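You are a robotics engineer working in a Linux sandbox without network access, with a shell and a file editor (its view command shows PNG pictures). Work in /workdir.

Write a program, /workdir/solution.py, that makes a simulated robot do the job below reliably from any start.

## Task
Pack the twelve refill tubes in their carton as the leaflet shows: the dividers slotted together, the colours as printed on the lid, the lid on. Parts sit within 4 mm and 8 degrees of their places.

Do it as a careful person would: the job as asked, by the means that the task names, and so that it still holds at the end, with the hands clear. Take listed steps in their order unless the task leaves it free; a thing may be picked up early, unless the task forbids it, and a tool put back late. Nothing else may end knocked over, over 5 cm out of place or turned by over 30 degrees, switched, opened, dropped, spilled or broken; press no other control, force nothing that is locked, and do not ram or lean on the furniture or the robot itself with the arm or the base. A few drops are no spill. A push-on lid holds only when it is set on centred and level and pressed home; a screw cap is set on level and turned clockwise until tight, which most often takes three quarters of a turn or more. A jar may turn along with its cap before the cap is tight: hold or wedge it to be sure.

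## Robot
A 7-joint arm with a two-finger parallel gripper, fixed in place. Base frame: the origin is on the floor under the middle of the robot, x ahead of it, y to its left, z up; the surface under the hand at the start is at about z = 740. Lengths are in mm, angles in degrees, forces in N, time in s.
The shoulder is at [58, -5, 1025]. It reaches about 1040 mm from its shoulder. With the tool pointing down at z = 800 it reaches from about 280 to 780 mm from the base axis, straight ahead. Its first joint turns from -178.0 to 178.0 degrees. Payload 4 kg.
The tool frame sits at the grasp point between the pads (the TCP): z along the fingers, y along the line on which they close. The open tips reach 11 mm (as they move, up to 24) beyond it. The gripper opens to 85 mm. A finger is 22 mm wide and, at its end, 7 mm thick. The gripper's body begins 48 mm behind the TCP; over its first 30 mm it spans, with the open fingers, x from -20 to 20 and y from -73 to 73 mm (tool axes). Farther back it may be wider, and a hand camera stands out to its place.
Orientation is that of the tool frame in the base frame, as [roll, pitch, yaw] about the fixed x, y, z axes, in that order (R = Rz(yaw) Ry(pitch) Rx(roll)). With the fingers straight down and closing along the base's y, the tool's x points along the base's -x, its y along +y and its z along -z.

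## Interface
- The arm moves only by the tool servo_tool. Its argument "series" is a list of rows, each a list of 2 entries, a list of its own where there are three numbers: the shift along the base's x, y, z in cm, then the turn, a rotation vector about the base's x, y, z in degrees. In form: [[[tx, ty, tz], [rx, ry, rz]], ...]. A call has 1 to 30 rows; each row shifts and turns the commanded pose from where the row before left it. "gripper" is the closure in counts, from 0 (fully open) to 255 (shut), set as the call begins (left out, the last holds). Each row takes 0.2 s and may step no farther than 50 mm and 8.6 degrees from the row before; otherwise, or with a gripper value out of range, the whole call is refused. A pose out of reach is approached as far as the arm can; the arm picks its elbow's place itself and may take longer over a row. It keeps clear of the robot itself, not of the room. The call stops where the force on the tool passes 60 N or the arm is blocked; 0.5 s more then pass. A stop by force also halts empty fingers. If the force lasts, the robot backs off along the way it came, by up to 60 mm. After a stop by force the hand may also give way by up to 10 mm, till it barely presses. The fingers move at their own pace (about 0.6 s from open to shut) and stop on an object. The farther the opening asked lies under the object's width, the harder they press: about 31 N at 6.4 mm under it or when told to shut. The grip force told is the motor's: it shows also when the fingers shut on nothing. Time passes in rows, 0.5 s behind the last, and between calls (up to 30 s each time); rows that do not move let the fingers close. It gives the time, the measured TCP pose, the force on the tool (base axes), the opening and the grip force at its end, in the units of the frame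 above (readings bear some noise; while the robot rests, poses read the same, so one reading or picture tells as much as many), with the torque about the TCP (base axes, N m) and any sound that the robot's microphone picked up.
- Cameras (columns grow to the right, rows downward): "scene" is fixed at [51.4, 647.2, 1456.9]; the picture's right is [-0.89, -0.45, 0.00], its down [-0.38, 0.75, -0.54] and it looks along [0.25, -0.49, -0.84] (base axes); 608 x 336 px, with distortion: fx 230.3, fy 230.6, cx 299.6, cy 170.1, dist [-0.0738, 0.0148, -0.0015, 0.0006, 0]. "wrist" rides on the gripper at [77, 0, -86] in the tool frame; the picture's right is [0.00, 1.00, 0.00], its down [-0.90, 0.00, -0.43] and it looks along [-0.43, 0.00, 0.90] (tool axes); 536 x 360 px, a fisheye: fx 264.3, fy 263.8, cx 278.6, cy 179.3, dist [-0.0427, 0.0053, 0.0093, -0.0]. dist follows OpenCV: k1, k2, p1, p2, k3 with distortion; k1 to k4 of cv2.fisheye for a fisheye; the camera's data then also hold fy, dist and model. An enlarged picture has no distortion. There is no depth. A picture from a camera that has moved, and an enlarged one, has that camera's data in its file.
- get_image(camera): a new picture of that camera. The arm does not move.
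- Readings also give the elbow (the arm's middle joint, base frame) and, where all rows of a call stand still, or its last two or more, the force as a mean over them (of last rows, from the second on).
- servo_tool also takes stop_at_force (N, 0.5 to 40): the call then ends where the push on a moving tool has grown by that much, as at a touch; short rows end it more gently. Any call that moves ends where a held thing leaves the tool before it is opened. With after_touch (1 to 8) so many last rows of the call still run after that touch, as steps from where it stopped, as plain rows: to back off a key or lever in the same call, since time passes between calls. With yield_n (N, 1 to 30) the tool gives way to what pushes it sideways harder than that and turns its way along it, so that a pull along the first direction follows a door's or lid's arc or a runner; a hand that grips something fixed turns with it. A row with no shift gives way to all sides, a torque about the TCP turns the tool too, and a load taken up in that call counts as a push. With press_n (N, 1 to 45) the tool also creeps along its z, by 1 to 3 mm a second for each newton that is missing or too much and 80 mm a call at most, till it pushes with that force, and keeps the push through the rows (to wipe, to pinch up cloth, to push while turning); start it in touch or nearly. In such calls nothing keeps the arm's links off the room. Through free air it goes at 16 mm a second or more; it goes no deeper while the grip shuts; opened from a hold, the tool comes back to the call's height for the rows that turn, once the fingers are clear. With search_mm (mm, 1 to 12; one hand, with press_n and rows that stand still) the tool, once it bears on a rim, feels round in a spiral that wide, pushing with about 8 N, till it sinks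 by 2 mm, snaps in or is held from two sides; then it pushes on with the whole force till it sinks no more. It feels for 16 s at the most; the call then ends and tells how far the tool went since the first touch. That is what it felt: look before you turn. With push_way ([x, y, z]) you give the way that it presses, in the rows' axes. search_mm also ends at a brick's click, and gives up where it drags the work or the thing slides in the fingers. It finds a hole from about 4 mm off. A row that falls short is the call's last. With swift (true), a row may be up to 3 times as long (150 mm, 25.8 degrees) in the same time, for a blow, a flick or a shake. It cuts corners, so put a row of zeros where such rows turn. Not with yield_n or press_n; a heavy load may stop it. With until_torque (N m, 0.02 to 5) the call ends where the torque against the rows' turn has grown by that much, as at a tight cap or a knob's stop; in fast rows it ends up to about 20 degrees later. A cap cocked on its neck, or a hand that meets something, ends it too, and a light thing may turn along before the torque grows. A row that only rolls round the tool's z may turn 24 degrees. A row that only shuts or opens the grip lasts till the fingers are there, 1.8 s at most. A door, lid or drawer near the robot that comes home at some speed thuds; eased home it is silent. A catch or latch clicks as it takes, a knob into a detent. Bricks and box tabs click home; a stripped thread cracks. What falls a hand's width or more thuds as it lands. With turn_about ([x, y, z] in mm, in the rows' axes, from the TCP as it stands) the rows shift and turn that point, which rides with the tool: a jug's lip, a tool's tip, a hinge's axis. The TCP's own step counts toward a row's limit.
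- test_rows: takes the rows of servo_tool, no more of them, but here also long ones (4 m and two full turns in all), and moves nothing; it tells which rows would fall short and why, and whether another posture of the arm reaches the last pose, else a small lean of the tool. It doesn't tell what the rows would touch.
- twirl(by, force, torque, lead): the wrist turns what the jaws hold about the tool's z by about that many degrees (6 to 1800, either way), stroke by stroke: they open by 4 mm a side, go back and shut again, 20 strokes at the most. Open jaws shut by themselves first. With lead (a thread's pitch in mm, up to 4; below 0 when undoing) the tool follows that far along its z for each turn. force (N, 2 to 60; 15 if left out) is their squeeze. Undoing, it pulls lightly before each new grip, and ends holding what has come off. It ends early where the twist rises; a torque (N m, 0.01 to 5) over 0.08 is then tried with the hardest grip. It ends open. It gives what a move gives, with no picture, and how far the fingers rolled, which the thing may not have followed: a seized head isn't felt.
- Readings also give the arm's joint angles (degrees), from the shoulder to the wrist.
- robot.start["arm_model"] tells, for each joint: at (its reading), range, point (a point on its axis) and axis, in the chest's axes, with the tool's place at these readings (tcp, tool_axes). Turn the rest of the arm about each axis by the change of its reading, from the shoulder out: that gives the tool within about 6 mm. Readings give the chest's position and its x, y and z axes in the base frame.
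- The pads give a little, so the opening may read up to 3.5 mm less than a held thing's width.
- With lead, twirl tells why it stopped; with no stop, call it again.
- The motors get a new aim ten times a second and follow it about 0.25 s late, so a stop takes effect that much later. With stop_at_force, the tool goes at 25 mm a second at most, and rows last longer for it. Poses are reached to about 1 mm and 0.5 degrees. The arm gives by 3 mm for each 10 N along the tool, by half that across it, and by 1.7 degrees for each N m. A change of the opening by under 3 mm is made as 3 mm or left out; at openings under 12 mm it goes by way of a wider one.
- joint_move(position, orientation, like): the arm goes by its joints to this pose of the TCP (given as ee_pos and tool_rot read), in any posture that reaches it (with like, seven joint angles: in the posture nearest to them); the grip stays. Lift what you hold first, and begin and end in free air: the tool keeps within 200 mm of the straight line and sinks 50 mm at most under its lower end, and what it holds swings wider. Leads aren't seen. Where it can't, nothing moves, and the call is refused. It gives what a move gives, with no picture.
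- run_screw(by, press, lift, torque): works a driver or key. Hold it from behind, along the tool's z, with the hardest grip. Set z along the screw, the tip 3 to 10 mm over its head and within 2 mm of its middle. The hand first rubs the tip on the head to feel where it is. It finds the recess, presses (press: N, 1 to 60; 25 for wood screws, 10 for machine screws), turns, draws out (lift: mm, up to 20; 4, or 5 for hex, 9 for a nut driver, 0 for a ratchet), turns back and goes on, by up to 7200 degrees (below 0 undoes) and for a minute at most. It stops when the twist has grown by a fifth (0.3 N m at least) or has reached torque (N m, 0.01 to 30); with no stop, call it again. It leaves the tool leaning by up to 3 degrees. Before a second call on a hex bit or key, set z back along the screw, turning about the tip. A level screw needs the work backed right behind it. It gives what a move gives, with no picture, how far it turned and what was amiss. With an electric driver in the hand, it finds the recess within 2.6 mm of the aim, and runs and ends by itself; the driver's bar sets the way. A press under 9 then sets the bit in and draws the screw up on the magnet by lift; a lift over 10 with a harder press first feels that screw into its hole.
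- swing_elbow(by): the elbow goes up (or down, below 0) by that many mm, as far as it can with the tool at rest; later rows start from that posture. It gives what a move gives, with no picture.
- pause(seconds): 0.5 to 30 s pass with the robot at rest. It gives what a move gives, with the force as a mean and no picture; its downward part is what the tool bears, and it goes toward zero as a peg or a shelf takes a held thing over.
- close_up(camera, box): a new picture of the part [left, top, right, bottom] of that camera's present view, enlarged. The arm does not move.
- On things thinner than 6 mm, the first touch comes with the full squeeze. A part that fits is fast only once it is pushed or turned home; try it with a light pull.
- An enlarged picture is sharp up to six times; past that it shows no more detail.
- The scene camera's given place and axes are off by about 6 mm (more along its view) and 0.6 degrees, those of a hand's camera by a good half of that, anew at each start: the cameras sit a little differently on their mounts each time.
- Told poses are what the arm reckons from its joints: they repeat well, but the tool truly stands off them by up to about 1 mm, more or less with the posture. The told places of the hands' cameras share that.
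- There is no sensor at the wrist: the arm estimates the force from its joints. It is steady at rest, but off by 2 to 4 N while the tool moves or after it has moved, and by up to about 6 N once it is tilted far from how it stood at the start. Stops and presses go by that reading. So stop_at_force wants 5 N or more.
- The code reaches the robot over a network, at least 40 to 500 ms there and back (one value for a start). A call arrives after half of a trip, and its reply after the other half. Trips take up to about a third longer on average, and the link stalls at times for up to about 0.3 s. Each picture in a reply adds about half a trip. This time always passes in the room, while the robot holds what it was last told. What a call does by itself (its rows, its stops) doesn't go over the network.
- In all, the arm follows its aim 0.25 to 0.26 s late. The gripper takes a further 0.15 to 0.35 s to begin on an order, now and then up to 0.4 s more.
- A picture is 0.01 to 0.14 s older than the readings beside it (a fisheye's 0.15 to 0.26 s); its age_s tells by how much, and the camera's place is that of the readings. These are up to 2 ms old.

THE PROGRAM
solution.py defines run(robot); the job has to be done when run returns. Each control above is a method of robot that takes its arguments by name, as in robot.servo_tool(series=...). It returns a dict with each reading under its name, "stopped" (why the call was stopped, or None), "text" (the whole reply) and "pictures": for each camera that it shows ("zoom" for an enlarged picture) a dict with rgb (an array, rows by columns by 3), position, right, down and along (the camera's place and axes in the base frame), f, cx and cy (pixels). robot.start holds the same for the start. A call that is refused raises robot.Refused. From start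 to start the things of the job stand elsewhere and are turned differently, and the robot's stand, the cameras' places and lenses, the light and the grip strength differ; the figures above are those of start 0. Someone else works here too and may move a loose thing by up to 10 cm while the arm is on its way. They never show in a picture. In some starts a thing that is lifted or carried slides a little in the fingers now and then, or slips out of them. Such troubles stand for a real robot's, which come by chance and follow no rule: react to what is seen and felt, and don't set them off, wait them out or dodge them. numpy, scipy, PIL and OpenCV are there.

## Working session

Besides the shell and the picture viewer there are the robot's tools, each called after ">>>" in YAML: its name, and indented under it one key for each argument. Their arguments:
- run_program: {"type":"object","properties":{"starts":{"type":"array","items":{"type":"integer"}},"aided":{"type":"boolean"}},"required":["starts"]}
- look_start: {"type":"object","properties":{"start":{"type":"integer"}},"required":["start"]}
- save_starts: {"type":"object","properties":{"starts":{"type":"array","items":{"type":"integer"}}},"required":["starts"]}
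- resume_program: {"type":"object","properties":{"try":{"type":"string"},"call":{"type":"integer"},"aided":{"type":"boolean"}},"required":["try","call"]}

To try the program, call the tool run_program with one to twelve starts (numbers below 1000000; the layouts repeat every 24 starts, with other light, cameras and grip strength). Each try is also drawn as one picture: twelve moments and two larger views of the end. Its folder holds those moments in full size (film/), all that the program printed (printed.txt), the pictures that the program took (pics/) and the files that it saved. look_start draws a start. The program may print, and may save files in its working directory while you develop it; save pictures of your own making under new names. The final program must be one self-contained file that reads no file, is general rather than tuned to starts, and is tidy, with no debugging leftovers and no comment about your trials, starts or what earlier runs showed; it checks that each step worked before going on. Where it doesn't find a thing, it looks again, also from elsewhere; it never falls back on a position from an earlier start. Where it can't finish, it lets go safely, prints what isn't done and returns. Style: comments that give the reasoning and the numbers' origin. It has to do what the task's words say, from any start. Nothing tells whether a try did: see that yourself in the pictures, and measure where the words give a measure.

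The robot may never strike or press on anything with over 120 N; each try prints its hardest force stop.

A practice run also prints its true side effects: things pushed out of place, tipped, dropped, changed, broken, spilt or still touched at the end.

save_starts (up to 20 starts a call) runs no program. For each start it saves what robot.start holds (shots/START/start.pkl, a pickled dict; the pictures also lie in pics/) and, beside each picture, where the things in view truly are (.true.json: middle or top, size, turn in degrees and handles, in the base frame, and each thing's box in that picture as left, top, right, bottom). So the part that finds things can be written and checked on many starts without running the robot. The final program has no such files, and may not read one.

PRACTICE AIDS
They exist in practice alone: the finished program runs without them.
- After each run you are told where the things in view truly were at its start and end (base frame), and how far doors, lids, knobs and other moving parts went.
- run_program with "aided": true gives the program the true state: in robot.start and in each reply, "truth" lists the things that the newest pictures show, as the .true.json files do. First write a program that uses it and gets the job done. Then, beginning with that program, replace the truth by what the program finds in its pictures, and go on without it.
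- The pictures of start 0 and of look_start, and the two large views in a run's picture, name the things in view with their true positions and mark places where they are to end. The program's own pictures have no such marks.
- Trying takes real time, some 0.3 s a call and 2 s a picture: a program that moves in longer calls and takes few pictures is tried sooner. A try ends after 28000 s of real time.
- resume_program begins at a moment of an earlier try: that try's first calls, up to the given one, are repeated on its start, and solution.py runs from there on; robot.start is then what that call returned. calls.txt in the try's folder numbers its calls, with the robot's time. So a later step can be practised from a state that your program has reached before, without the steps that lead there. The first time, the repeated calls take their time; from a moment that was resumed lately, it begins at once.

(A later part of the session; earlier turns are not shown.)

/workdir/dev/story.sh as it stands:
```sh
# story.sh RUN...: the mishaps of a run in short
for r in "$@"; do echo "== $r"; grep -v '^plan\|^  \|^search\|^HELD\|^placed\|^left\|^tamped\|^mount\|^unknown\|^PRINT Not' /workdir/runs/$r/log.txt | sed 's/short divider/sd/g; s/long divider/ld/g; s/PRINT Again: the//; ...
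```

```bash
cd /workdir; cp -r src src_v12; tail -12 runs/081_start311/log.txt | cut -c1-170 | grep -v "^  fit"; echo; grep -n -i -B7 -A3 "force" runs/081_start304/log.txt | grep -v "  fit" | grep -i -B7 -A3 "60 N\|passed" | cut -c1-260 | head -30; echo; for s in 303 304 306 310; do echo "== $s"; grep "^DROP\|^SLIDE\|^TAKE.*False" runs/081_start$s/log.txt | sed 's/array//; s/  */ /g' | cut -c1-170; done
```

```text
  #33 servo 2  t76 479.0 -381.3 891.5 | 179 -39 40 F 1 0 -3 w 31.7 g37 q -64 48 -4 75 -38 70 119 
  #34 servo 27 stop=8 t82 479.3 -381.6 789.7 | 180 -39 40 F 0 0 3 w 31.7 g37 q -64 57 -4 77 -40 61 127 
  #35 servo 1 grip=146 t84 479.4 -381.5 789.7 | 179 -39 40 F 1 -1 0 w 36.0 g0 q -64 57 -4 78 -40 61 127 
  #36 servo 7  t86 479.1 -381.9 850.0 | 179 -39 40 F 0 0 -2 w 36.0 g0 q -64 51 -4 77 -39 66 122 
  #37 get_image wrist
  #38 servo 4  t88 478.8 -381.7 870.4 | 179 -39 40 F 0 -2 -2 w 36.0 g0 q -64 50 -4 76 -38 68 121 
  #39 servo 3  t89 478.8 -381.8 910.3 | 179 -39 40 F 0 -2 -1 w 36.0 g0 q -64 46 -4 74 -37 71 117 
PRINT Not packed: short divider, short divider, short divider, short divider, short divider, long divider, red tube, red tube, red tube, red tube, blue tube, blue tube, b
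real 116.0 cpu 17.3
PRINT Stopped (TypeError): unsupported operand type(s) for *: 'NoneType' and 'Grip'

513-fallen P[[792.3 395.3 755.9]|[ 44.6  83.6 -42. ]] [46 35 38] [48 38 39] 0.77
514-SLIDE blue tube [ 8.19 28.86  0.  ] [ 8.19 28.86  0.  ] P[[781.6 389.5 800. ]|[-161.3    1.2  -37.9]] (array([ 14.63, -26.19,   0.  ]), -0.8381024275602249)
515-  #224 servo 1 grip=255 t535 575.6 330.0 925.3 | -179 0 108 F 0 0 0 w 0.00 g31 q 19 51 -32 56 25 79 62 
516-  #225 servo 21  t540 781.5 389.5 857.3 | -164 -26 -4 F 0 0 -1 w 0.00 g31 q 26 61 -5 48 7 40 -33 
517-  #226 servo 2  t541 781.5 389.6 857.3 | -164 -25 -4 F 0 0 -1 w 0.00 g31 q 26 61 -6 47 7 41 -33 
518-  #227 servo 16 stop=8 t545 781.5 389.3 799.5 | -164 -25 -4 F 0 -1 -1 w 0.00 g30 q 26 65 -5 49 7 35 -32 
519:  #228 servo 5 pres=7 push=[0, 0, -1] t547 782.9 390.1 792.1 | -164 -26 -4 F 0 -1 0 w 0.00 g31 q 26 66 -5 50 7 33 -32 stops so far: 1, the hardest at 60 N | stopped in row 5: the force on the tool passed its limit at 60 N (the readings are from after the s
520-  #229 servo 9 pres=7 push=[0, 0, -1] t549 790.2 418.0 766.3 | -164 -26 -4 F -1 -3 3 w 0.00 g31 q 28 71 -4 42 7 36 -34 stops so far: 1, the hardest at 60 N
521-  #230 servo 9  t552 789.7 418.5 851.5 | -164 -25 -4 F 0 0 -2 w 0.00 g31 q 28 65 -5 39 6 45 -33 stops so far: 1, the hardest at 60 N
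522-PRINT Again: the blue tube could not be taken where it lay

== 303
DROP red tube P[[689.5 478.6 773.4]|[ 23. 37.6 -60. ]] 790.5
SLIDE red tube [-20.2 -22.18 0. ] [-20.2 -22.18 0. ] P[[706.4 474.6 799.5]|[-161. -47.2 -25.3]] (([ 5.18, -19.32, 0. ]), 32.66659804055678)
TAKE red tube P[[720.7 483.7 756.4]|[ 38.6 83.9 -38.6]] False
TAKE red tube P[[406.8 208. 756.4]|[ 78.9 62.5 -78.9]] False
DROP yellow tube P[[796.9 358.9 773.4]|[ 0.2 -42. 0.5]] 819.5
TAKE yellow tube P[[787.4 284.3 756.4]|[ 1. -90. 1.]] False
DROP red tube P[[665.1 449.9 773.4]|[-29.6 -34.7 -77. ]] 753.8
TAKE red tube P[[706.4 461.6 756.4]|[-69.6 -69.1 -69.6]] False
TAKE red tube P[[406.8 207.9 756.4]|[ 58.9 -75.3 58.9]] False
== 304
DROP red tube P[[725.7 334.4 773.4]|[ 20.1 -38.7 52.4]] 745.1
TAKE red tube P[[714.4 318.1 756.4]|[ 42.9 -82.4 42.9]] False
DROP yellow tube P[[669.8 366.2 773.4]|[-38.2 29.4 99.5]] 711.5
TAKE yellow tube P[[727.8 376.8 756.4]|[-63.7 72.7 63.7]] False
TAKE yellow tube P[[185.4 402.5 756.4]|[ 111.8 27.6 -111.8]] False
DROP blue tube P[[746.3 370.6 773.4]|[ 27.3 35.8 -71.1]] 780.1
SLIDE blue tube [-20.9 21.52 0. ] [-20.9 21.52 0. ] P[[771.4 373.6 799.8]|[153.6 87.2 31.1]] (([-10.44, -17.06, 0. ]), 59.161345175547)
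SLIDE blue tube [ 8.19 28.86 0. ] [ 8.19 28.86 0. ] P[[781.6 389.5 800. ]|[-161.3 1.2 -37.9]] (([ 14.63, -26.19, 0. ]), -0.8381024275602249)
TAKE blue tube P[[826.1 426.8 756.4]|[ 46.8 80.9 -46.8]] False
TAKE blue tube P[[571. 303.2 756.4]|[ 78.8 62.6 -78.8]] False
== 306
DROP red tube P[[743.9 355.3 774.2]|[ 61.8 4.4 -161. ]] 770.8
TAKE red tube P[[721.4 352.5 757.2]|[ 122.5 9.9 -122.5]] False
DROP yellow tube P[[773.3 393.9 774.2]|[ 28.2 35.3 -73.4]] 814.9
TAKE yellow tube P[[796.1 390.5 757.2]|[ 58. 75.8 -58. ]] False
TAKE yellow tube P[[489. 14.5 757.2]|[ 99.9 42.8 -99.9]] False
DROP blue tube P[[333.4 764.3 774.2]|[ 12.1 40.8 -31.4]] 811.8
SLIDE blue tube [-27.92 10.98 0. ] [-27.92 10.98 0. ] P[[367. 803.5 799.1]|[ 54. 163.9 46.2]] (([-28.9 , -8.05, 0. ]), 143.52259566444988)
SLIDE blue tube [-29.66 -4.5 0. ] [-29.66 -4.5 0. ] P[[366.7 818.6 799.3]|[ -71.9 -149.5 -60.1]] (([-34.35, -20.5 , 0. ]), 128.62293335469886)
SLIDE blue tube [-23.44 -18.72 0. ] [-23.44 -18.72 0. ] P[[367. 833.8 800. ]|[ -88.3 -135. -57.2]] (([-27.71, -28.85, 0. ]), 113.61942985186914)
TAKE blue tube P[[376.8 863.4 757.2]|[ 17.9 88.7 -17.9]] False
TAKE blue tube P[[377.1 863.9 757.2]|[ 13.9 89.2 -13.9]] False
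TAKE blue tube P[[608.5 15.5 757.2]|[ 99.3 43.5 -99.3]] False
== 310
DROP red tube P[[721.8 459.9 772.9]|[ -9.6 -41.3 -24.9]] 806.0
TAKE red tube P[[702.2 468.3 755.9]|[-20.3 -88.3 -20.3]] False
TAKE red tube P[[363.8 299.6 755.9]|[ 0.1 -90. 0.1]] False
DROP blue tube P[[467.5 656.8 772.9]|[ 17.8 39.4 -46.3]] 772.9
SLIDE blue tube [29.79 -3.57 0. ] [29.79 -3.57 0. ] P[[487.3 639.2 798.9]|[-141. -95.4 -27.8]] (([ -4.14, -19.57, 0. ]), 68.17410858221419)
TAKE blue tube P[[520.5 669. 755.9]|[ 14.4 89.2 -14.4]] False
TAKE blue tube P[[564.6 244.9 755.9]|[ 82.5 59.7 -82.5]] False
DROP blue tube P[[745.2 279. 772.9]|[-35.4 -31.3 -92.1]] 739.9
TAKE blue tube P[[764. 285. 755.9]|[-81.8 -60.2 -81.8]] False
TAKE blue tube P[[364.6 307.4 755.9]|[ -0.2 -90. -0.2]] False
```

```bash
cd /workdir; ls; ls src dev | head -150; wc -l src/*.py
```

```text
__pycache__
dev
exp
pics
runs
shots
solution.py
src
src_v1
src_v10
src_v11
src_v12
src_v2
src_v3
src_v4
src_v5
src_v6
src_v7
src_v8
src_v9
start0
tmp
dev:
base0.py
base1.py
base2.py
build.sh
calib0.py
cam0.py
clean.py
drop.py
drop1.py
drop2.py
e1.py
e2.py
e3.py
e4.py
e5.py
ed.py
ends.py
env.py
far.py
final.py
final_1.py
final_2.py
final_3.py
h1.sh
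h2.sh
h3.sh
lidput.py
load.py
meas.py
meas2.py
meas3.py
mont.py
multi.py
orth.py
p1.py
p2.py
p3.py
p4.py
raw.py
rawsheet.py
rec.py
res1040.py
resume.py
sheet.py
show.py
show2.py
slide.py
slips.py
st.sh
story.py
story.sh
survey_run.py
t1.py
t10.py
t11.py
t12.py
t13.py
t2.py
t20.py
t21.py
t22.py
t3.py
t4.py
t40.py
t41.py
t42.py
t5.py
t50.py
t51.py
t52.py
t53.py
t54.py
t55.py
t56.py
t57.py
t58.py
t6.py
t60.py
t61.py
t62.py
t63.py
t64.py
t65.py
t66.py
t67.py
t7.py
t70.py
t71.py
t72.py
t73.py
t74.py
t75.py
t76.py
t77.py
t78.py
t79.py
t8.py
t80.py
t81.py
t82.py
t83.py
t84.py
t85.py
t86.py
t87.py
t88.py
t9.py
tr.py
verify.py
x_flat.py

src:
a_head.py
b_const.py
c_geom.py
c_hand.py
d_view.py
e_sight.py
f_fit.py
g_things.py
h_arm.py
i_parts.py
j_bench.py
k_job.py
    19 src/a_head.py
    23 src/b_const.py
    98 src/c_geom.py
    41 src/c_hand.py
    66 src/d_view.py
    65 src/e_sight.py
   193 src/f_fit.py
   195 src/g_things.py
   130 src/h_arm.py
   864 src/i_parts.py
   319 src/j_bench.py
   542 src/k_job.py
  2555 total
```

```bash
cd /workdir; cat dev/clean.py; cat dev/build.sh
```

```text
# clean.py: src -> solution.py without any development line
import re,glob,ast
parts=[]
for f in sorted(glob.glob('/workdir/src/*.py')):
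    L=open(f).read().strip('\n').split('\n')
    L=[l for l in L if not re.match(r'\s*(if .*: )?LOG\(',l)]
    parts.append('\n'.join(L))
src='\n\n\n'.join(parts)+'\n'
assert 'LOG' not in src
open('/workdir/solution.py','w').write(src)
T=ast.parse(src)
loads={n.id for n in ast.walk(T) if isinstance(n,ast.Name) and isinstance(n.ctx,ast.Load)}|{n.attr for n in ast.walk(T) if isinstance(n,ast.Attribute) and isinstance(n.ctx,ast.Load)}
for n in ast.walk(T):
    if isinstance(n,(ast.FunctionDef,ast.ClassDef)) and n.name not in loads and not n.name.startswith('__') and n.name!='run': print('unused def',n.name)
    if isinstance(n,(ast.Import,ast.ImportFrom)):
        for a in n.names:
            if (a.asname or a.name) not in loads: print('unused import',a.name)
    if isinstance(n,ast.Attribute) and isinstance(n.ctx,ast.Store) and n.attr not in loads: print('unused attr',n.attr,n.lineno)
    if isinstance(n,ast.Name) and isinstance(n.ctx,ast.Store) and n.id not in loads and n.id!='_': print('unused name',n.id,n.lineno)
    if isinstance(n,ast.FunctionDef):
        st={m.id for m in ast.walk(n) if isinstance(m,ast.Name) and isinstance(m.ctx,ast.Store)}
        ld={m.id for m in ast.walk(n) if isinstance(m,ast.Name) and isinstance(m.ctx,ast.Load)}
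        for v in st-ld-{'_'}: print('unused local',n.name,v)
lines=src.split('\n'); print(len(lines),'lines;',sum(len(l)>120 for l in lines),'over 120;',sum(l!=l.rstrip() for l in lines),'trailing')
cd /workdir && cat src/*.py dev/rec.py > solution.py && python3 -m py_compile solution.py && echo built
```

```bash
cd /workdir; python3 dev/clean.py; awk 'length>120{print FILENAME": "FNR": "$0}' solution.py; grep -n "open(\|truth\|LOG" solution.py | head
```

```text
2532 lines; 1 over 120; 0 trailing
solution.py: 1588:         return [Pose(spot + UP * TUBE_HEIGHT / 2) for spot in self.bench.free_spots(self)], self.asides((180, 135, -135))
```

```bash
cd /workdir; cat src/k_job.py
```

```text
# ---------------------------------------------------------------- the job

class Trouble(Exception):
    """A step went wrong in a way that looking and trying again may mend."""


class Impasse(Exception):
    """Nothing is left to try."""


class Packer:
    # Overviews as (radius from the shoulder, azimuth from the carton): a near and a far ring, then the fringe.
    OVERVIEWS = ((430, 0), (430, 40), (540, 35), (540, 0), (540, -35), (430, -40))
    FRINGE = ((470, -20), (470, 20), (470, -65), (470, 60), (620, -35), (620, 30), (380, -75), (380, 70))

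    def __init__(self, robot):
        self.robot, self.arm = robot, Arm(robot)
        self.reach = self.arm.reach
        self.bench = Bench(self.reach)
        self.mount, self.mat, self.tipped = np.zeros(6), None, 0

    # ---- moving

    def holds(self, grip):
        """The pads give, and a tube that hangs by its cap's edge reads thinner still."""
        return max(grip.width - 7, 1.2) < self.arm.opening < grip.width + 5

    def load(self):
        """Where the held part is taken to be."""
        return self.arm.tool * self.bench.grip.inverse()

    def check_hold(self):
        """The fingers close up on a part that slips out, and the move ends there."""
        bench, part = self.bench, self.bench.held
        if part and not self.holds(bench.grip):
            part.pose, part.lost = self.load(), True
            bench.held = bench.grip = None
            raise Trouble(f"the {part.name} slipped out of the fingers")

    def travel(self, goal, exactly=True):
        """Up, across and down to the goal; for a look, wherever the arm gets to will do."""
        bench, arm = self.bench, self.arm
        for attempt in range(3):
            if attempt == 2 or arm.tangled:
                self.untangle()
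            start, end = (bench.lifted(tool, arm.opening) for tool in (arm.tool, goal))
            poses = bench.way_across(arm, start, end)
            if start.p[2] > arm.tool.p[2] + 1:
                poses = arm.way(arm.tool, start, 20.0, arc=False) + poses
            if end.p[2] > goal.p[2] + 1:
                poses += arm.way(end, goal, arc=False)
            arrived = arm.follow(poses)
            self.check_hold()
            if not arrived and np.linalg.norm(arm.last["contact_force"]) > 20 or "force" in str(arm.last["stopped"]):
                bench.headroom = TUBE_HEIGHT    # nothing that can fall on the carton stands higher
            arm.raise_elbow()
            if arrived or attempt and not exactly:
                return
        raise Trouble("the arm did not get through: " + str(arm.last["stopped"] or "out of reach"))

    def untangle(self):
        """Brings the joints back to the posture that Reach reckons with. A joint move strays by up to 200 mm
        and sinks by up to 50, so it begins near the robot and 60 mm over the leaflet's top."""
        arm, (radius, azimuth) = self.arm, self.reach.polar(self.arm.tool.p)
        LOG('UNTANGLE')
        self.rise()
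        arm.straight(Pose(self.reach.point(min(radius, 540), azimuth, self.bench.table + 325), arm.tool.R))
        if arm.tool.p[2] > self.bench.table + 300:
            outlook = self.bench.outlook(540, np.clip(azimuth, -70, 70))
            arm.follow(arm.way(arm.tool, outlook))
            arm.unwind(outlook)
        self.check_hold()

    def feel(self, *goals, force=8):
        """Lines up over the first goal and feels its way through them at 20 mm/s; gives how far short it ended.
        8 N is clear of the 4 N by which the force reading strays."""
        arm = self.arm
        arm.straight(Pose((*goals[0].p[:2], arm.tool.p[2]), goals[0].R))
        self.check_hold()
        legs = zip((arm.tool,) + goals, goals)
        arm.follow([pose for start, end in legs for pose in arm.way(start, end, 4.0, arc=False)], stop_at_force=force)
        self.check_hold()
        return float(np.linalg.norm(arm.tool.p - goals[-1].p))

    def rise(self, back=UP):
        """Backs off 20 mm, then goes up to where it passes over everything."""
        arm = self.arm
        clear = arm.tool.shifted(20 * back)
        arm.follow(arm.way(arm.tool, clear, 10.0, arc=False)
                   + arm.way(clear, self.bench.lifted(clear, arm.opening), 15.0, arc=False))
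        self.check_hold()

    def let_go(self, pose):
        """Opens just enough, and leaves the part to be looked at in the pose it was meant to have."""
        bench, part, grip = self.bench, self.bench.held, self.bench.grip
        self.arm.grip(grip.release)
        bench.held = bench.grip = None
        part.pose, part.known = pose, False
        self.rise(part.approach(pose, grip))

    # ---- looking

    def look(self):
        picture = self.robot.get_image(camera="wrist")["pictures"]["wrist"]
        sight = Sight(picture, self.arm.tool, self.arm.opening, self.mat).remount(self.mount)
        self.mat = sight.mat
        return sight

    def past_load(self, sight):
        part = self.bench.held
        return sight.without([self.load()(1.05 * box_corners(*part.body[0]))]) if part else sight

    def overview(self, radius, azimuth):
        self.travel(self.bench.outlook(radius, azimuth), exactly=False)
        return self.past_load(self.look())

    def look_round(self, point, wider=0.0):
        """Three close sights of a point, from its left, its front and its right. At 610 mm the hand is still
        short of the leaflet; from there it sees 840 mm out, or 900 at the 30 degrees' lean that the wrist allows."""
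        radius, azimuth = self.reach.polar(point)
        outward, sights = np.interp(radius, (750, 820), (20, 30)), []
        for side, lean, back in ((-1, 0, 30), (0, outward, 50 + 2 * wider), (1, 0, 30)):
            spot = self.reach.point(np.clip(radius - back, 370, 610), azimuth, self.bench.table + 185)
            axes = hand_axes(azimuth + 80 * side, lean, azimuth)
            self.travel(Pose(spot + side * wider * heading(azimuth + 90), axes), exactly=False)
            sights.append(self.look())
        return sights

    def watch_tubes(self, sights, point):
        """Brings the loose tubes round a point up to date, for they may have been moved into the way."""
        plan = Plan(point, 130)
        for colour in COLOURS:
            for tube in self.bench.loose(colour)[:1]:
                tube.search(sights, plan)

    def sweep(self, thing):
        """Sights in which to look for a thing, and the point they are about: from over its last place, from
        close by if it fell, and then from ever farther overviews."""
        azimuth = self.reach.polar(self.bench.carton.pose.p)[1]
        spots, sights = [(radius, azimuth + by) for radius, by in self.FRINGE + self.OVERVIEWS], []
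        if thing.pose:
            radius, toward = self.reach.polar(thing.pose.p)
            spots.sort(key=lambda spot: np.linalg.norm(self.reach.point(spot[0] + 90, spot[1], 0) - thing.pose.p))
            spots[:0] = [(min(radius - 60, 620), toward + by) for by in (-7, 7)]
        if thing.lost:
            yield self.look_round(thing.pose.p, 45), thing.pose.p
        for radius, toward in spots:
            sights.append(self.overview(radius, toward))
            if len(sights) > 1 or not thing.lost:
                yield sights[-4:], self.reach.point(radius + 130, toward, 0)

    def find(self, thing):
        """A part that is not found as it should stand is taken to have fallen, and the round is made once more.
        Card on card shows poorly, so a fallen short divider that is seen nowhere is sought by emptying the carton."""
        thing.lost = thing.lost or thing.pose is not None and not thing.is_ready()
        for _ in range(2):
            for sights, middle in self.sweep(thing):
                thing.search(sights, Plan(middle, 450, 2.5))
                if thing.lost:
                    thing.search_fallen(sights[-3:], self.look_round)
                if thing.known:
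                    return
            if thing.lost and self.tip_out(thing):
                raise Trouble(f"the {thing.name} may have lain unseen in the carton")
            thing.lost = thing.pose is not None
        raise Impasse(f"the {thing.name} was not found")

    def work_azimuth(self):
        """Which way the red and blue things on the mat lie in the scene camera's picture."""
        scene = Sight(self.robot.start["pictures"]["scene"])
        on_mat = cv2.blur(scene.fields["mat"], (25, 25)) > 0.3
        rows, columns = np.nonzero(on_mat & (np.maximum(scene.fields["red"], scene.fields["blue"]) > 0.7))
        polar = map(self.reach.polar, scene.on_level(np.column_stack([columns, rows]), TABLE + TUBE_HEIGHT / 2))
        near = [azimuth for radius, azimuth in polar if 300 < radius < 950 and abs(azimuth) < 110]
        return float(np.percentile(near, 75) if len(near) > 20 else self.reach.polar(self.arm.tool.p)[1])

    def survey(self):
        """Finds the carton, calibrates the camera on it, and finds everything round it."""
        bench, carton = self.bench, self.bench.carton
        sights = []
        for azimuth in self.work_azimuth() + np.array([0, 35, -35, 70, -70, 105, -105]):
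            sights.append(self.overview(470, azimuth))
            carton.search(sights, Plan(self.reach.point(600, azimuth, 0), 450, 2.5))
            if carton.known:
                break
        else:
            raise Impasse("the carton was not found")
        azimuth = self.reach.polar(carton.pose.p)[1]
        sights += [self.overview(radius, azimuth + by) for radius, by in self.OVERVIEWS]
        middle = self.reach.point(600, azimuth, 0)
        bench.leaflet.search(sights, Plan(middle, 500, 4.0))
        sights += self.look_round(carton.pose.p)
        self.mount, carton.pose = calibrate(sights, carton.pose)
        bench.table = carton.pose.p[2]
        sights = [sight.remount(self.mount) for sight in sights]
        LOG('mount', self.mount, carton.pose, fit(sights, carton_outline, carton.pose)[1:])
        plan = Plan(middle, 600, 2.5)
        bench.note_mat(sights, plan)
        for thing in [bench.lid, *bench.racks] + bench.tubes[::4]:
            thing.search(sights, plan)
        LOG('unknown', [part.name for part in bench.parts if not part.known])
        if not bench.lid.known:
            self.find(bench.lid)

    # ---- taking and putting

    def choose(self, parts, place):
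        """A part and a grip for it, and whether it can go straight to the place or has to be set down on the way.
        Parts in the carton come first, then others that have gone astray. One that cannot be taken is moved to
        where that may go better: at once if it is in the carton, else when there is no other."""
        bench = self.bench
        known = sorted((part for part in parts if part.known), key=lambda part: part.rank(place))
        inside = [part for part in known if bench.carton.covers(part.corners().mean(0))]
        for group, stuck in ((inside, inside), ([part for part in known if part.astray()], []), (known, known)):
            for part in group:
                grip = part.is_ready() and bench.plan(part, part.pose, [bench.carton.pose * place], part.drop)
                if grip:
                    return part, grip, True
            for part in group:
                for targets, drop in bench.rests(part) if bench.frees(part, np.zeros(3)) else ():
                    grip = bench.plan(part, part.pose, targets, drop)
                    if grip:
                        return part, grip, False
            for part in stuck:
                if self.dislodge(part):
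                    part.known, part.lost = False, not part.steady()
                    raise Trouble(f"the {part.name} could not be taken where it lay")
        raise Impasse(f"there is no way to take the {parts[0].name}")

    def dislodge(self, part):
        """Moves a part that cannot be taken; False if that cannot be done either. A drag slips on a sloping
        part and takes along the light rack under one, so there a push is tried first. What did not shift it
        the last time comes last. Down between the walls, either would only move the carton."""
        bench, centre = self.bench, part.corners().mean(0)
        if isinstance(part, Tube) and part.is_ready() or isinstance(part, Divider) and part.racked:
            return False
        sunk = lowest(part.body, part.pose) < bench.table + FLOOR + NOTCH
        if bench.carton.covers(centre) and (sunk or len(bench.stuck) >= 2) and self.tip_out(part):
            return True

        def drag():
            return any(self.slide(part, shift) for shift in bench.ways_out(part))

        face = part.pose.R[:, np.ptp(part.body[0], axis=0).argmin()]
        sloping = abs(face[2]) < 0.95 or bench.on_rack(part)
        in_vain = sum(np.linalg.norm(centre - earlier) < 8 for earlier in bench.stuck)
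        bench.stuck.append(centre)
        return self.shove(part) or drag() if (sloping + in_vain) % 2 else drag() or self.shove(part)

    def tip_out(self, stray):
        """Empties the carton over a free spot and sets it back, having stood the packed dividers aside. This is
        for a short divider only, as nothing else is in the carton then; False if it cannot be done."""
        bench, arm, carton = self.bench, self.arm, self.bench.carton
        grip = stray.name == "short divider" and self.tipped < 3 and bench.plan(carton, carton.pose, [carton.pose], 0.0)
        if not grip:
            return False
        for divider in (divider for divider in bench.dividers if divider.packed):
            divider.pose, divider.packed = divider.now(), False
            by_faces = bench.plan(divider, divider.pose, *next(bench.rests(divider)))
            if by_faces:
                self.take(divider, by_faces)
                self.set_down()
        self.tipped += 1
        way, spot = bench.pouring(grip, stray)
        if not way:
            return False
        self.take(carton, grip)
        for divider in bench.dividers:
            if divider is stray or divider.pose and carton.covers(divider.corners().mean(0)):
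                divider.pose, divider.known, divider.lost = Pose(spot), False, True
        self.travel(way[0])
        arm.follow(way + way[-1:] * 5)
        arm.follow(way[np.argmin([apart(arm.tool, tool) for tool in way])::-1])
        self.check_hold()
        self.set_down()
        bench.forget_mishaps()
        return True

    def shove(self, part):
        """Pushes a part with the shut fingertips; False if the hand has no way there."""
        path = self.bench.best_shove(part)
        if path:
            self.arm.grip(0)
            self.travel(self.bench.raised(path[0], 0))
            self.feel(*path)
            self.rise(unit(4 * UP + unit(path[0].p - path[1].p)))
        return bool(path)

    def slide(self, part, shift):
        """Drags a part along with the shut fingertips resting on it; False if the hand has no way there."""
        bench, arm = self.bench, self.arm
        touch, stroke = bench.best_touch(part, shift)
        LOG('SLIDE', part.name, shift, stroke, touch, touch and lean_and_yaw(touch.R))
        if not touch:
            return False
        arm.grip(0)
        self.travel(bench.raised(touch, 0))
        if self.feel(touch.shifted(UP)) < 6:
            start = arm.tool.p
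            arm.follow([arm.tool] * 4, press_n=7, push_way=[0, 0, -1])
            # The press and the friction each put the arm up to 2 mm off, which the next stroke makes up for.
            for _ in range(4):
                rest = (start + stroke - arm.tool.p) * (1, 1, 0)
                if np.linalg.norm(rest) < 0.7 or np.linalg.norm(arm.last["contact_force"]) > 20:
                    break
                arm.straight(arm.tool.shifted(rest), step=4.0, press_n=7, push_way=[0, 0, -1])
            part.pose = part.pose.shifted((arm.tool.p - start) * (1, 1, 0))
        self.rise()
        return True

    def take(self, part, grip):
        """Looks at the part from above and again between the fingers, and closes them."""
        bench, arm = self.bench, self.arm
        if abs(arm.opening - grip.spread) > 2:
            arm.grip(grip.spread)
        self.travel(bench.way_in(part, part.pose, grip)[0])
        sights, expected = [self.look()], part.pose
        self.watch_tubes(sights, expected.p)
        part.note(part.from_above(sights[0]))
        if not part.known or apart(part.pose, expected) > 10:
            part.lost = not (part.known or part.steady())
            raise Trouble(f"the {part.name} was not where it had been seen")
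        _, near, tool = bench.way_in(part, part.pose, grip)
        if bench.room(tool, grip.spread, bench.around(part)) < -0.5:
            raise Trouble(f"something stood too near the {part.name}")
        # The height of a part that lies on another is less sure, so the fingers go on by 2.5 mm or till they touch.
        extra = 0.0 if part.is_ready() else np.clip(lowest(hand_boxes(grip.width), tool) - bench.table, 0, 2.5)
        short = self.feel(near, tool.shifted(extra * unit(tool.p - near.p))) - extra
        if 3 < short < part.depth_to_spare(grip):
            arm.straight(arm.tool.shifted(UP * 4))
            short = 0.0
        if short > 3 or part.is_ready() and part.has_left(self.look()):
            fault = f"the {part.name} was not between the fingers"
        else:
            arm.grip(0)
            if self.holds(grip):
                bench.held, bench.grip, part.known = part, part.settled(grip.at(part.pose.inverse() * arm.tool)), False
                for other in bench.parts:
                    if other.known and not other.is_ready():    # it may have leaned on this one
                        other.known = clearance(part.body, part.pose, other.pose(other.shape)) >= 10
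                self.rise(part.approach(part.pose, grip))
                return
            fault = f"the fingers closed to {arm.opening:.0f} mm on the {part.name}"
            arm.grip(grip.spread)
        bench.misses.append(tool)
        part.known = False
        self.rise(part.approach(part.pose, grip))
        raise Trouble(fault)

    def aim(self, part, place):
        """Brings the held part near its place, and looks at both. Gives the pose that it is to have, and how
        far short of that the fingers have to let go."""
        bench, carton = self.bench, self.bench.carton
        for _ in range(4):
            if not carton.known:
                self.find(carton)
            _, target, height = bench.best_put(part, bench.grip, [carton.pose * place], part.drop)
            if not target:
                raise Trouble(f"there is no way to put the {part.name} in as it is held")
            sights, expected, grip = [], carton.pose, bench.grip
            for _ in range(3):
                self.travel(bench.viewpoint(sights) if sights else bench.raised(target * grip, grip.width, part, grip))
                sight = self.look()
                LOG('HELD', self.robot.n, part.name, self.load())
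                seen = part.in_hand(sight, self.load())
                if seen:
                    LOG('in hand', self.load().local(seen.p), turn_of(self.load().R.T @ seen.R))
                    bench.grip = grip.at(seen.inverse() * self.arm.tool)
                sights.append(self.past_load(sight))
                # Past the lid the rim shows poorly, so the pose seen with an empty hand is kept if it still holds.
                stays = part is bench.lid and carton.stays(sights)
                carton.note(expected if stays else carton.confirm(sights, expected))
                if carton.known:
                    break
            if carton.known and apart(carton.pose, expected) < 8 and apart(bench.grip, grip) < 8:
                return carton.pose * expected.inverse() * target, height
        raise Trouble("the carton was not where it had been seen")

    def put(self, part, place):
        """Lowers the part into its place, lets go if it got there, and looks where it is."""
        bench, arm, carton = self.bench, self.arm, self.bench.carton
        target, height = self.aim(part, place)
        grip, goal = bench.grip, target * bench.grip
        # Aiming 1.5 mm low makes sure that a part which can reach the floor does.
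        self.feel(goal.shifted(UP * (height or -1.5)))
        left = arm.tool.p[2] - goal.p[2]
        LOG('left', part.name, height, left)
        arrived = left < part.leeway
        if arrived and part is bench.lid:
            # Pressed home with 25 N, under which the arm gives 7.5 mm; if it goes all the way, nothing is under it.
            arrived = not arm.straight(goal.shifted(-UP * 14), step=2.0, stop_at_force=25)
            self.check_hold()
            part.pressed = arrived
        elif arrived:
            arrived = not carton.has_left(self.past_load(self.look()))
        if not arrived:
            carton.known = False
            self.back_out(part)
            raise Trouble(f"the {part.name} missed its place, {left:.0f} mm short of home")
        self.let_go(target)
        if isinstance(part, Divider) and left > 3:
            self.tamp(target, grip)
        part.note(part.confirm([self.look()], target, FREE if part is bench.lid else None))
        part.lost = not part.known
        LOG('placed', part.known and (carton.pose * place).local(part.pose.p))

    def back_out(self, part):
        """Draws back a part that has missed. A short divider that has turned in the fingers can wedge between
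        the walls and take the light carton along; it is then set back, and rocked to one side or the other."""
        carton, stop, foot = self.bench.carton, self.arm.tool, self.load().shifted(-UP * DIVIDER_HEIGHT)
        self.rise()
        for rock in (10, -10) if part.name == "short divider" else ():
            stayed = carton.confirm([self.past_load(self.look())], carton.pose)
            if stayed and apart(stayed, carton.pose) < 8:
                return
            self.feel(stop)
            self.arm.straight(foot.nudged([0, 0, 0, 0, rock, 0]) * foot.inverse() * self.arm.tool, 2.0, stop_at_force=8)
            self.rise()

    def tamp(self, pose, grip):
        """Follows a divider that was let go early down with one of the shut fingertips."""
        self.arm.grip(0)
        self.feel(pose * Grip(grip.shifted((0, 3.5, 0)), 0, 0, 0).down_to(-2), force=15)
        self.rise()

    def set_down(self):
        """Puts the held part on the best of its resting places, else where it was taken."""
        bench, part, grip = self.bench, self.bench.held, self.bench.grip
        options = (bench.best_put(part, grip, targets, drop) for targets, drop in bench.rests(part))
        _, target, height = next((option for option in options if option[1]), (0, part.pose, 0.0))
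        LOG('SET DOWN', part.name, target, height)
        self.travel(bench.raised(target * grip, grip.width, part, grip))
        sights = [self.past_load(self.look())]
        self.watch_tubes(sights, target.p)
        rack = next((rack for rack in bench.racks
                     if rack.pose and clearance(rack.body, rack.pose, target(part.shape)) < 4), None)
        if rack:
            seat = rack.pose.inverse() * target
            rack.refresh(sights)
            if apart(rack.pose * seat, target) > 25:
                raise Trouble("the rack was not where it had been seen")
            target = rack.pose * seat
        if part is not bench.lid and clearance(part.body, target, bench.obstacles(rack)) < -1.2:
            raise Trouble(f"the spot for the {part.name} was taken")
        self.feel((target * grip).shifted(UP * (height or -1.5)))
        self.let_go(target)
        part.note(part.confirm([self.look()], target) if part.is_ready() else None)
        part.lost = not part.known

    def install(self, kind, place):
        """Brings one of this kind of parts to the place; after a mishap it takes stock and goes on from there."""
        bench, lid = self.bench, self.bench.lid
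        if bench.packed_at(place):
            return
        for _ in range(20):
            parts = [part for part in kind if not part.packed]
            try:
                if bench.held:
                    self.set_down()
                # A falling part may have shifted the carton; a fallen lid may hide it, and is taken up first.
                hidden = lid in parts and not (lid.known and lid.steady() and not lid.astray())
                if not hidden and (not bench.carton.known or any(part.lost for part in parts)):
                    self.find(bench.carton)
                for part in parts:
                    if not part.known and (part.pose or not any(other.known for other in parts)):
                        self.find(part)
                    if part.sits(place):
                        part.packed, part.place = True, place
                        bench.forget_mishaps()
                        return
                part, grip, direct = self.choose(parts, place)
                LOG('TAKE', part.name, part.pose, direct)
                self.take(part, grip)
                if direct:
                    self.put(part, place)
            except Trouble as trouble:
                print("Again:", trouble)
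        raise Impasse(f"a {kind[0].name} would not go in")

    def inspect(self):
        """Looks at all tubes before the lid hides them, and gives those that stand off the middle of their cells.
        2.5 mm leaves 1.5 of the task's 4 to the camera's error."""
        bench, carton = self.bench, self.bench.carton
        sights = self.look_round(carton.pose.p)
        carton.note(carton.confirm(sights, carton.pose))
        if not carton.known:
            self.find(carton)
            sights = self.look_round(carton.pose.p)
        for tube in bench.tubes:
            tube.note(tube.confirm(sights, tube.now()))
            tube.packed = tube.sits(tube.place)
        LOG('inspect', [np.round(tube.off(tube.place)[:2], 1).tolist() if tube.known else None for tube in bench.tubes])
        return [tube for tube in bench.tubes if tube.packed and np.linalg.norm(tube.off(tube.place)) > 2.5]

    def pack(self):
        """In the leaflet's order: short dividers, long divider, back row, front row, lid."""
        bench = self.bench
        self.survey()
        for kind in (bench.dividers[:-1], bench.dividers[-1:]):
            while not all(divider.packed for divider in kind):  # tipping the carton out empties places again
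                self.install(kind, next(place for place in kind[0].places if not bench.packed_at(place)))
        away = bench.carton.pose.R[:, 1] @ (bench.carton.pose.p - self.reach.shoulder)
        cells = sorted(zip(Tube.places, bench.lid.colours), key=lambda cell: -away * cell[0].p[1])
        for rounds_left in (3, 2, 1, 0):
            for place, colour in cells:
                self.install(bench.loose(colour), place)
            askew = self.inspect()
            if not rounds_left or not askew and not bench.loose():
                break
            for tube in askew:
                self.slide(tube, (tube.now().p - tube.pose.p) * (1, 1, 0))
        if bench.loose():
            raise Impasse("the tubes would not stay in their cells")
        for tube in askew:
            print(f"Not done: a {tube.name} stays {np.linalg.norm(tube.off(tube.place)):.1f} mm off its cell's middle")
        self.install([bench.lid], Lid.places[0])

    def withdraw(self):
        """Sets down what is still held, if need be on whatever is under it, and takes the hand well clear."""
        bench = self.bench
        for _ in range(3):
            if bench.held:
                with suppress(Trouble):
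                    self.set_down()
        if bench.held:
            self.feel(self.arm.tool.shifted(UP * (bench.table - lowest(bench.held.body, self.load()))))
            self.let_go(self.load())
        self.rise()
        self.arm.straight(self.arm.tool.shifted(UP * 40))


def run(robot):
    packer = Packer(robot)
    for step in (packer.pack, packer.withdraw):
        try:
            step()
        except Exception as reason:     # whatever ends the job, the hand still has to let go and come clear
            print(f"Stopped ({type(reason).__name__}): {reason}")
    left = [part.name for part in packer.bench.parts if not part.packed]
    print("Not packed: " + ", ".join(left) if left else "Packed.")
```

```bash
cd /workdir; grep -n "^class \|^def " src/i_parts.py; awk '/^class Tube/,/^class Lid/' src/i_parts.py
```

```text
8:class Grip(Pose):
24:def pinch(at, openings, lean, across=0.0, beyond=0.0):
33:def spun(pose, angle):
37:def stands(pose):
41:class Thing:
99:class Leaflet(Thing):
110:class Rack(Thing):
150:class Part(Thing):
295:class Carton(Part):
377:class Divider(Part):
612:class Tube(Part):
769:class Lid(Part):
class Tube(Part):
    play = (9, 9, 3)
    drop, leeway = 34.0, 36.0   # on the dividers it would stop 40 short
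    fringe = 0.7                # blur mixes its colour with the ground's, so the mask ends up to a pixel early
    postures, strays_by = [turn((0, 90, 0))], np.inf
    body = np.array([[(-TUBE_RADIUS, -TUBE_RADIUS, -TUBE_HEIGHT / 2), (TUBE_RADIUS, TUBE_RADIUS, TUBE_HEIGHT / 2)]])
    shape = np.vstack([ring(TUBE_RADIUS, 32) + UP * z for z in (30, 18, 6, -6, -18, -30)] + [ring(8, 8) + UP * 30])
    places = [Pose((dot[0], np.sign(dot[1]) * ROW, FLOOR + TUBE_HEIGHT / 2)) for dot in lid_dots()]

    def __init__(self, bench, colour):
        super().__init__(bench)
        self.colour, self.name = colour, colour + " tube"

    def free(self, pose):
        return UPRIGHT if stands(pose) else FLAT

    def outline(self, sight, pose):
        """In a cell only the cap shows."""
        carton = self.bench.carton
        in_cell = stands(pose) and carton.covers(pose.p) and pose.p[2] < carton.pose.p[2] + TUBE_HEIGHT
        return tube_outline(self.colour, sight, pose)[:1 if in_cell else 3]

    @staticmethod
    def plausible(agree, visible):
        """Glare may hide the cap's edge, and another tube the foot."""
        if agree[1:].sum() >= max(20, 0.85 * visible[1:].sum()):
            return True
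        return agree.sum() >= max(8, 0.5 * visible.sum()) and agree[0] >= 0.25 * visible[0]

    def search(self, sights, plan):
        """Brings all loose tubes of this colour up to date, as far as the sights show the plan's square."""
        bench = self.bench
        tubes = [tube for tube in bench.loose(self.colour) if tube is not bench.held]
        # The lid's dots and a lying tube can look like a standing one.
        blinds = [bench.carton, bench.lid]
        lying = [tube.pose.p for tube in tubes if tube.known and not stands(tube.pose)]
        found = [self.confirm(sights, guess) for guess in search_tubes(sights, plan, bench.table, self.colour)
                 if not any(thing.known and thing.covers(guess.p) for thing in blinds)
                 and all(np.linalg.norm(guess.p - p) > 45 for p in lying)]
        found, unseen = [pose for pose in found if pose], []
        for tube in tubes:
            same = [pose for pose in found if tube.known and np.linalg.norm(pose.p - tube.pose.p) < 20]
            found = [pose for pose in found if pose not in same]
            if same:
                tube.note(same[0])
                continue
            if tube.known and plan.covers(tube.pose.p) and any(s.sees(tube.pose(tube.shape)).all() for s in sights):
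                seen = tube.confirm(sights, tube.pose)
                tube.note(seen)
                if seen:
                    continue
            unseen.append(tube)
        # A tube more than expected is one that was lost, or else one that came here from out of sight.
        for pose in found:
            if unseen:
                tube = min(unseen, key=lambda t: (t.known, np.linalg.norm(t.pose.p - pose.p) if t.pose else 500))
                if tube.lost and not tube.surely_stands(sights, pose):
                    continue
                if not tube.known or np.linalg.norm(tube.pose.p - pose.p) < 130:
                    tube.note(pose)
                    unseen.remove(tube)

    def surely_stands(self, sights, pose):
        """One that fell may lean on something with its cap where a standing one's would be; its foot tells."""
        _, agree, visible = self.match(sights, pose)
        return agree[1:].sum() >= max(10, 0.7 * visible[1:].sum())

    def from_above(self, sight):
        """From afar, a fallen one may have been placed poorly or been taken to stand; this view tells better."""
        pose = super().from_above(sight)
        if pose:
            return pose
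        pose = self.as_fallen([sight])
        return pose if pose and not stands(pose) and np.linalg.norm(pose.p - self.pose.p) < TUBE_HEIGHT else None

    def in_hand(self, sight, believed):
        """Only after a clear slide, and only if both cap and foot show: one alone leaves its distance open."""
        pose, agree, _ = self.best_match([sight], [believed.shifted(-UP * slide) for slide in SLIDES], SHIFT)
        return pose if agree[0] >= 4 and agree[1:2].sum() >= 8 and np.linalg.norm(pose.p - believed.p) > 7 else None

    def note(self, pose):
        """How a standing one is turned does not matter."""
        super().note(Pose(pose.p) if pose and stands(pose) else pose)

    def lookalikes(self):
        return [tube for tube in self.bench.tubes if tube.colour == self.colour] + [self.bench.lid, self.bench.leaflet]

    def probes(self, eyes):
        """The pale base tells its foot from its cap."""
        coloured = np.vstack([ring(12, 6) + UP * z for z in (-19, -4, 11, 26)])
        return [(self.colour, coloured, 0.77), ("base", ring(9, 6) - UP * 27, 0.23)]

    def at_rest(self, sights, pose):
        """With its y level, so that the fingers close level too; and flat on the table if it is within 8 mm of
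        that, as nothing that it could lie on is so low."""
        flat = abs(pose.tilt - 90) < 15 and pose.p[2] < self.bench.table + TUBE_RADIUS + 8
        z = unit(pose.R[:, 2] * (1, 1, not flat))
        y = unit(np.cross(UP, z) + 1e-6)
        return self.grounded(Pose(pose.p, np.column_stack([np.cross(y, z), y, z])), 8 * flat)

    def turns(self, pose):
        return range(0, 360, 10) if stands(pose) or pose.tilt > 170 else (0, 180)

    def grips(self, pose):
        """Deep, for it may slide by 23 mm; by the cap alone where there is no room for that. A lying one is
        taken with the hand leaning toward its cap, so that it can be stood up with a lean the other way; one
        that is upside down is taken from its foot, to be laid down. Far out and lying crosswise, it can only
        be reached by its ends, as that lets the hand lean outward."""
        width = 2 * TUBE_RADIUS
        if stands(pose):
            for depth, lean in product((28, 18, 11, 6), range(0, 51, 10)):
                grip = pinch(UP * (TUBE_HEIGHT / 2 - depth), (width, 48.0 if depth > 11 else 37.0, 36.5), lean)
                yield 0.3 * lean + 28 - depth, grip
        else:
            for z, lean, spread in product((0, 12, -12), range(-180, 180, 10), (48.0, 38.0)):
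                grip = pinch(UP * z, (width, spread, 40.0), lean, 0, 6)
                yield 0.2 * abs(abs(lean) - 45) + 0.2 * abs(z) + 0.5 * (48 - spread), grip
            for yaw, lean in product((90, -90), range(-60, 61, 10)):
                grip = pinch((0, 0, 0), (TUBE_HEIGHT, 78.0, 72.0), lean, 0, 6)
                yield 20 + 0.1 * abs(lean), grip.at(spun(Pose((0, 0, 0), self.postures[0]), yaw) * grip)

    def settled(self, grip):
        """It is taken to be turned so that, when it is laid down, the fingers will close level if they hold it
        from its foot, and point straight down if they hold it by its ends."""
        square = wrap(90 - bearing(grip.R[:, 1]), 180) if grip.R[2, 2] > 0 else 0
        if grip.width == TUBE_HEIGHT:
            square = wrap(-bearing(grip.R[:, 2]), 180)
        return grip.at(Pose.flat(0, 0, 0, square) * grip)

    def rank(self, place):
        """Far ones are held askew, which the carton's middle leaves more room for than its ends."""
        return self.bench.reach.polar(self.pose.p)[0] * (1 if abs(place.p[0]) > 2.2 * PITCH else -1)

    def tops(self):
        return [(0.0, self.pose.p + UP * (TUBE_HEIGHT / 2 if stands(self.pose) else TUBE_RADIUS))]

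    def strokes(self, shift):
        """A standing one tips over unless the fingers bear on the trailing side of its cap. So their width lies
        along the stroke and leans by 3 degrees into it; any lean for reach goes across it."""
        if not stands(self.pose):
            yield from super().strokes(shift)
            return
        for aside, across, flip in product(range(-48, 49, 12), range(-15, 16, 3), (0, 180)):
            way = bearing(shift) + aside
            axes = turn(across * heading(way)) @ hand_axes(way + flip, 3, way)
            yield 0.5 * abs(aside) + abs(across), axes, heading(way) * (shift @ heading(way))

    def asides(self, turns=range(0, 360, 45)):
        """Lying on a free spot, with the cap turned by these angles from the way outward."""
        return [Pose(spot + UP * TUBE_RADIUS, turn((0, 0, self.bench.reach.polar(spot)[1] + by)) @ self.postures[0])
                for spot, by in product(self.bench.free_spots(self), turns)]

    def rests(self):
        """Standing on a free spot; and, on the way there, lying with the cap toward the robot."""
        return [Pose(spot + UP * TUBE_HEIGHT / 2) for spot in self.bench.free_spots(self)], self.asides((180, 135, -135))


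class Lid(Part):
```

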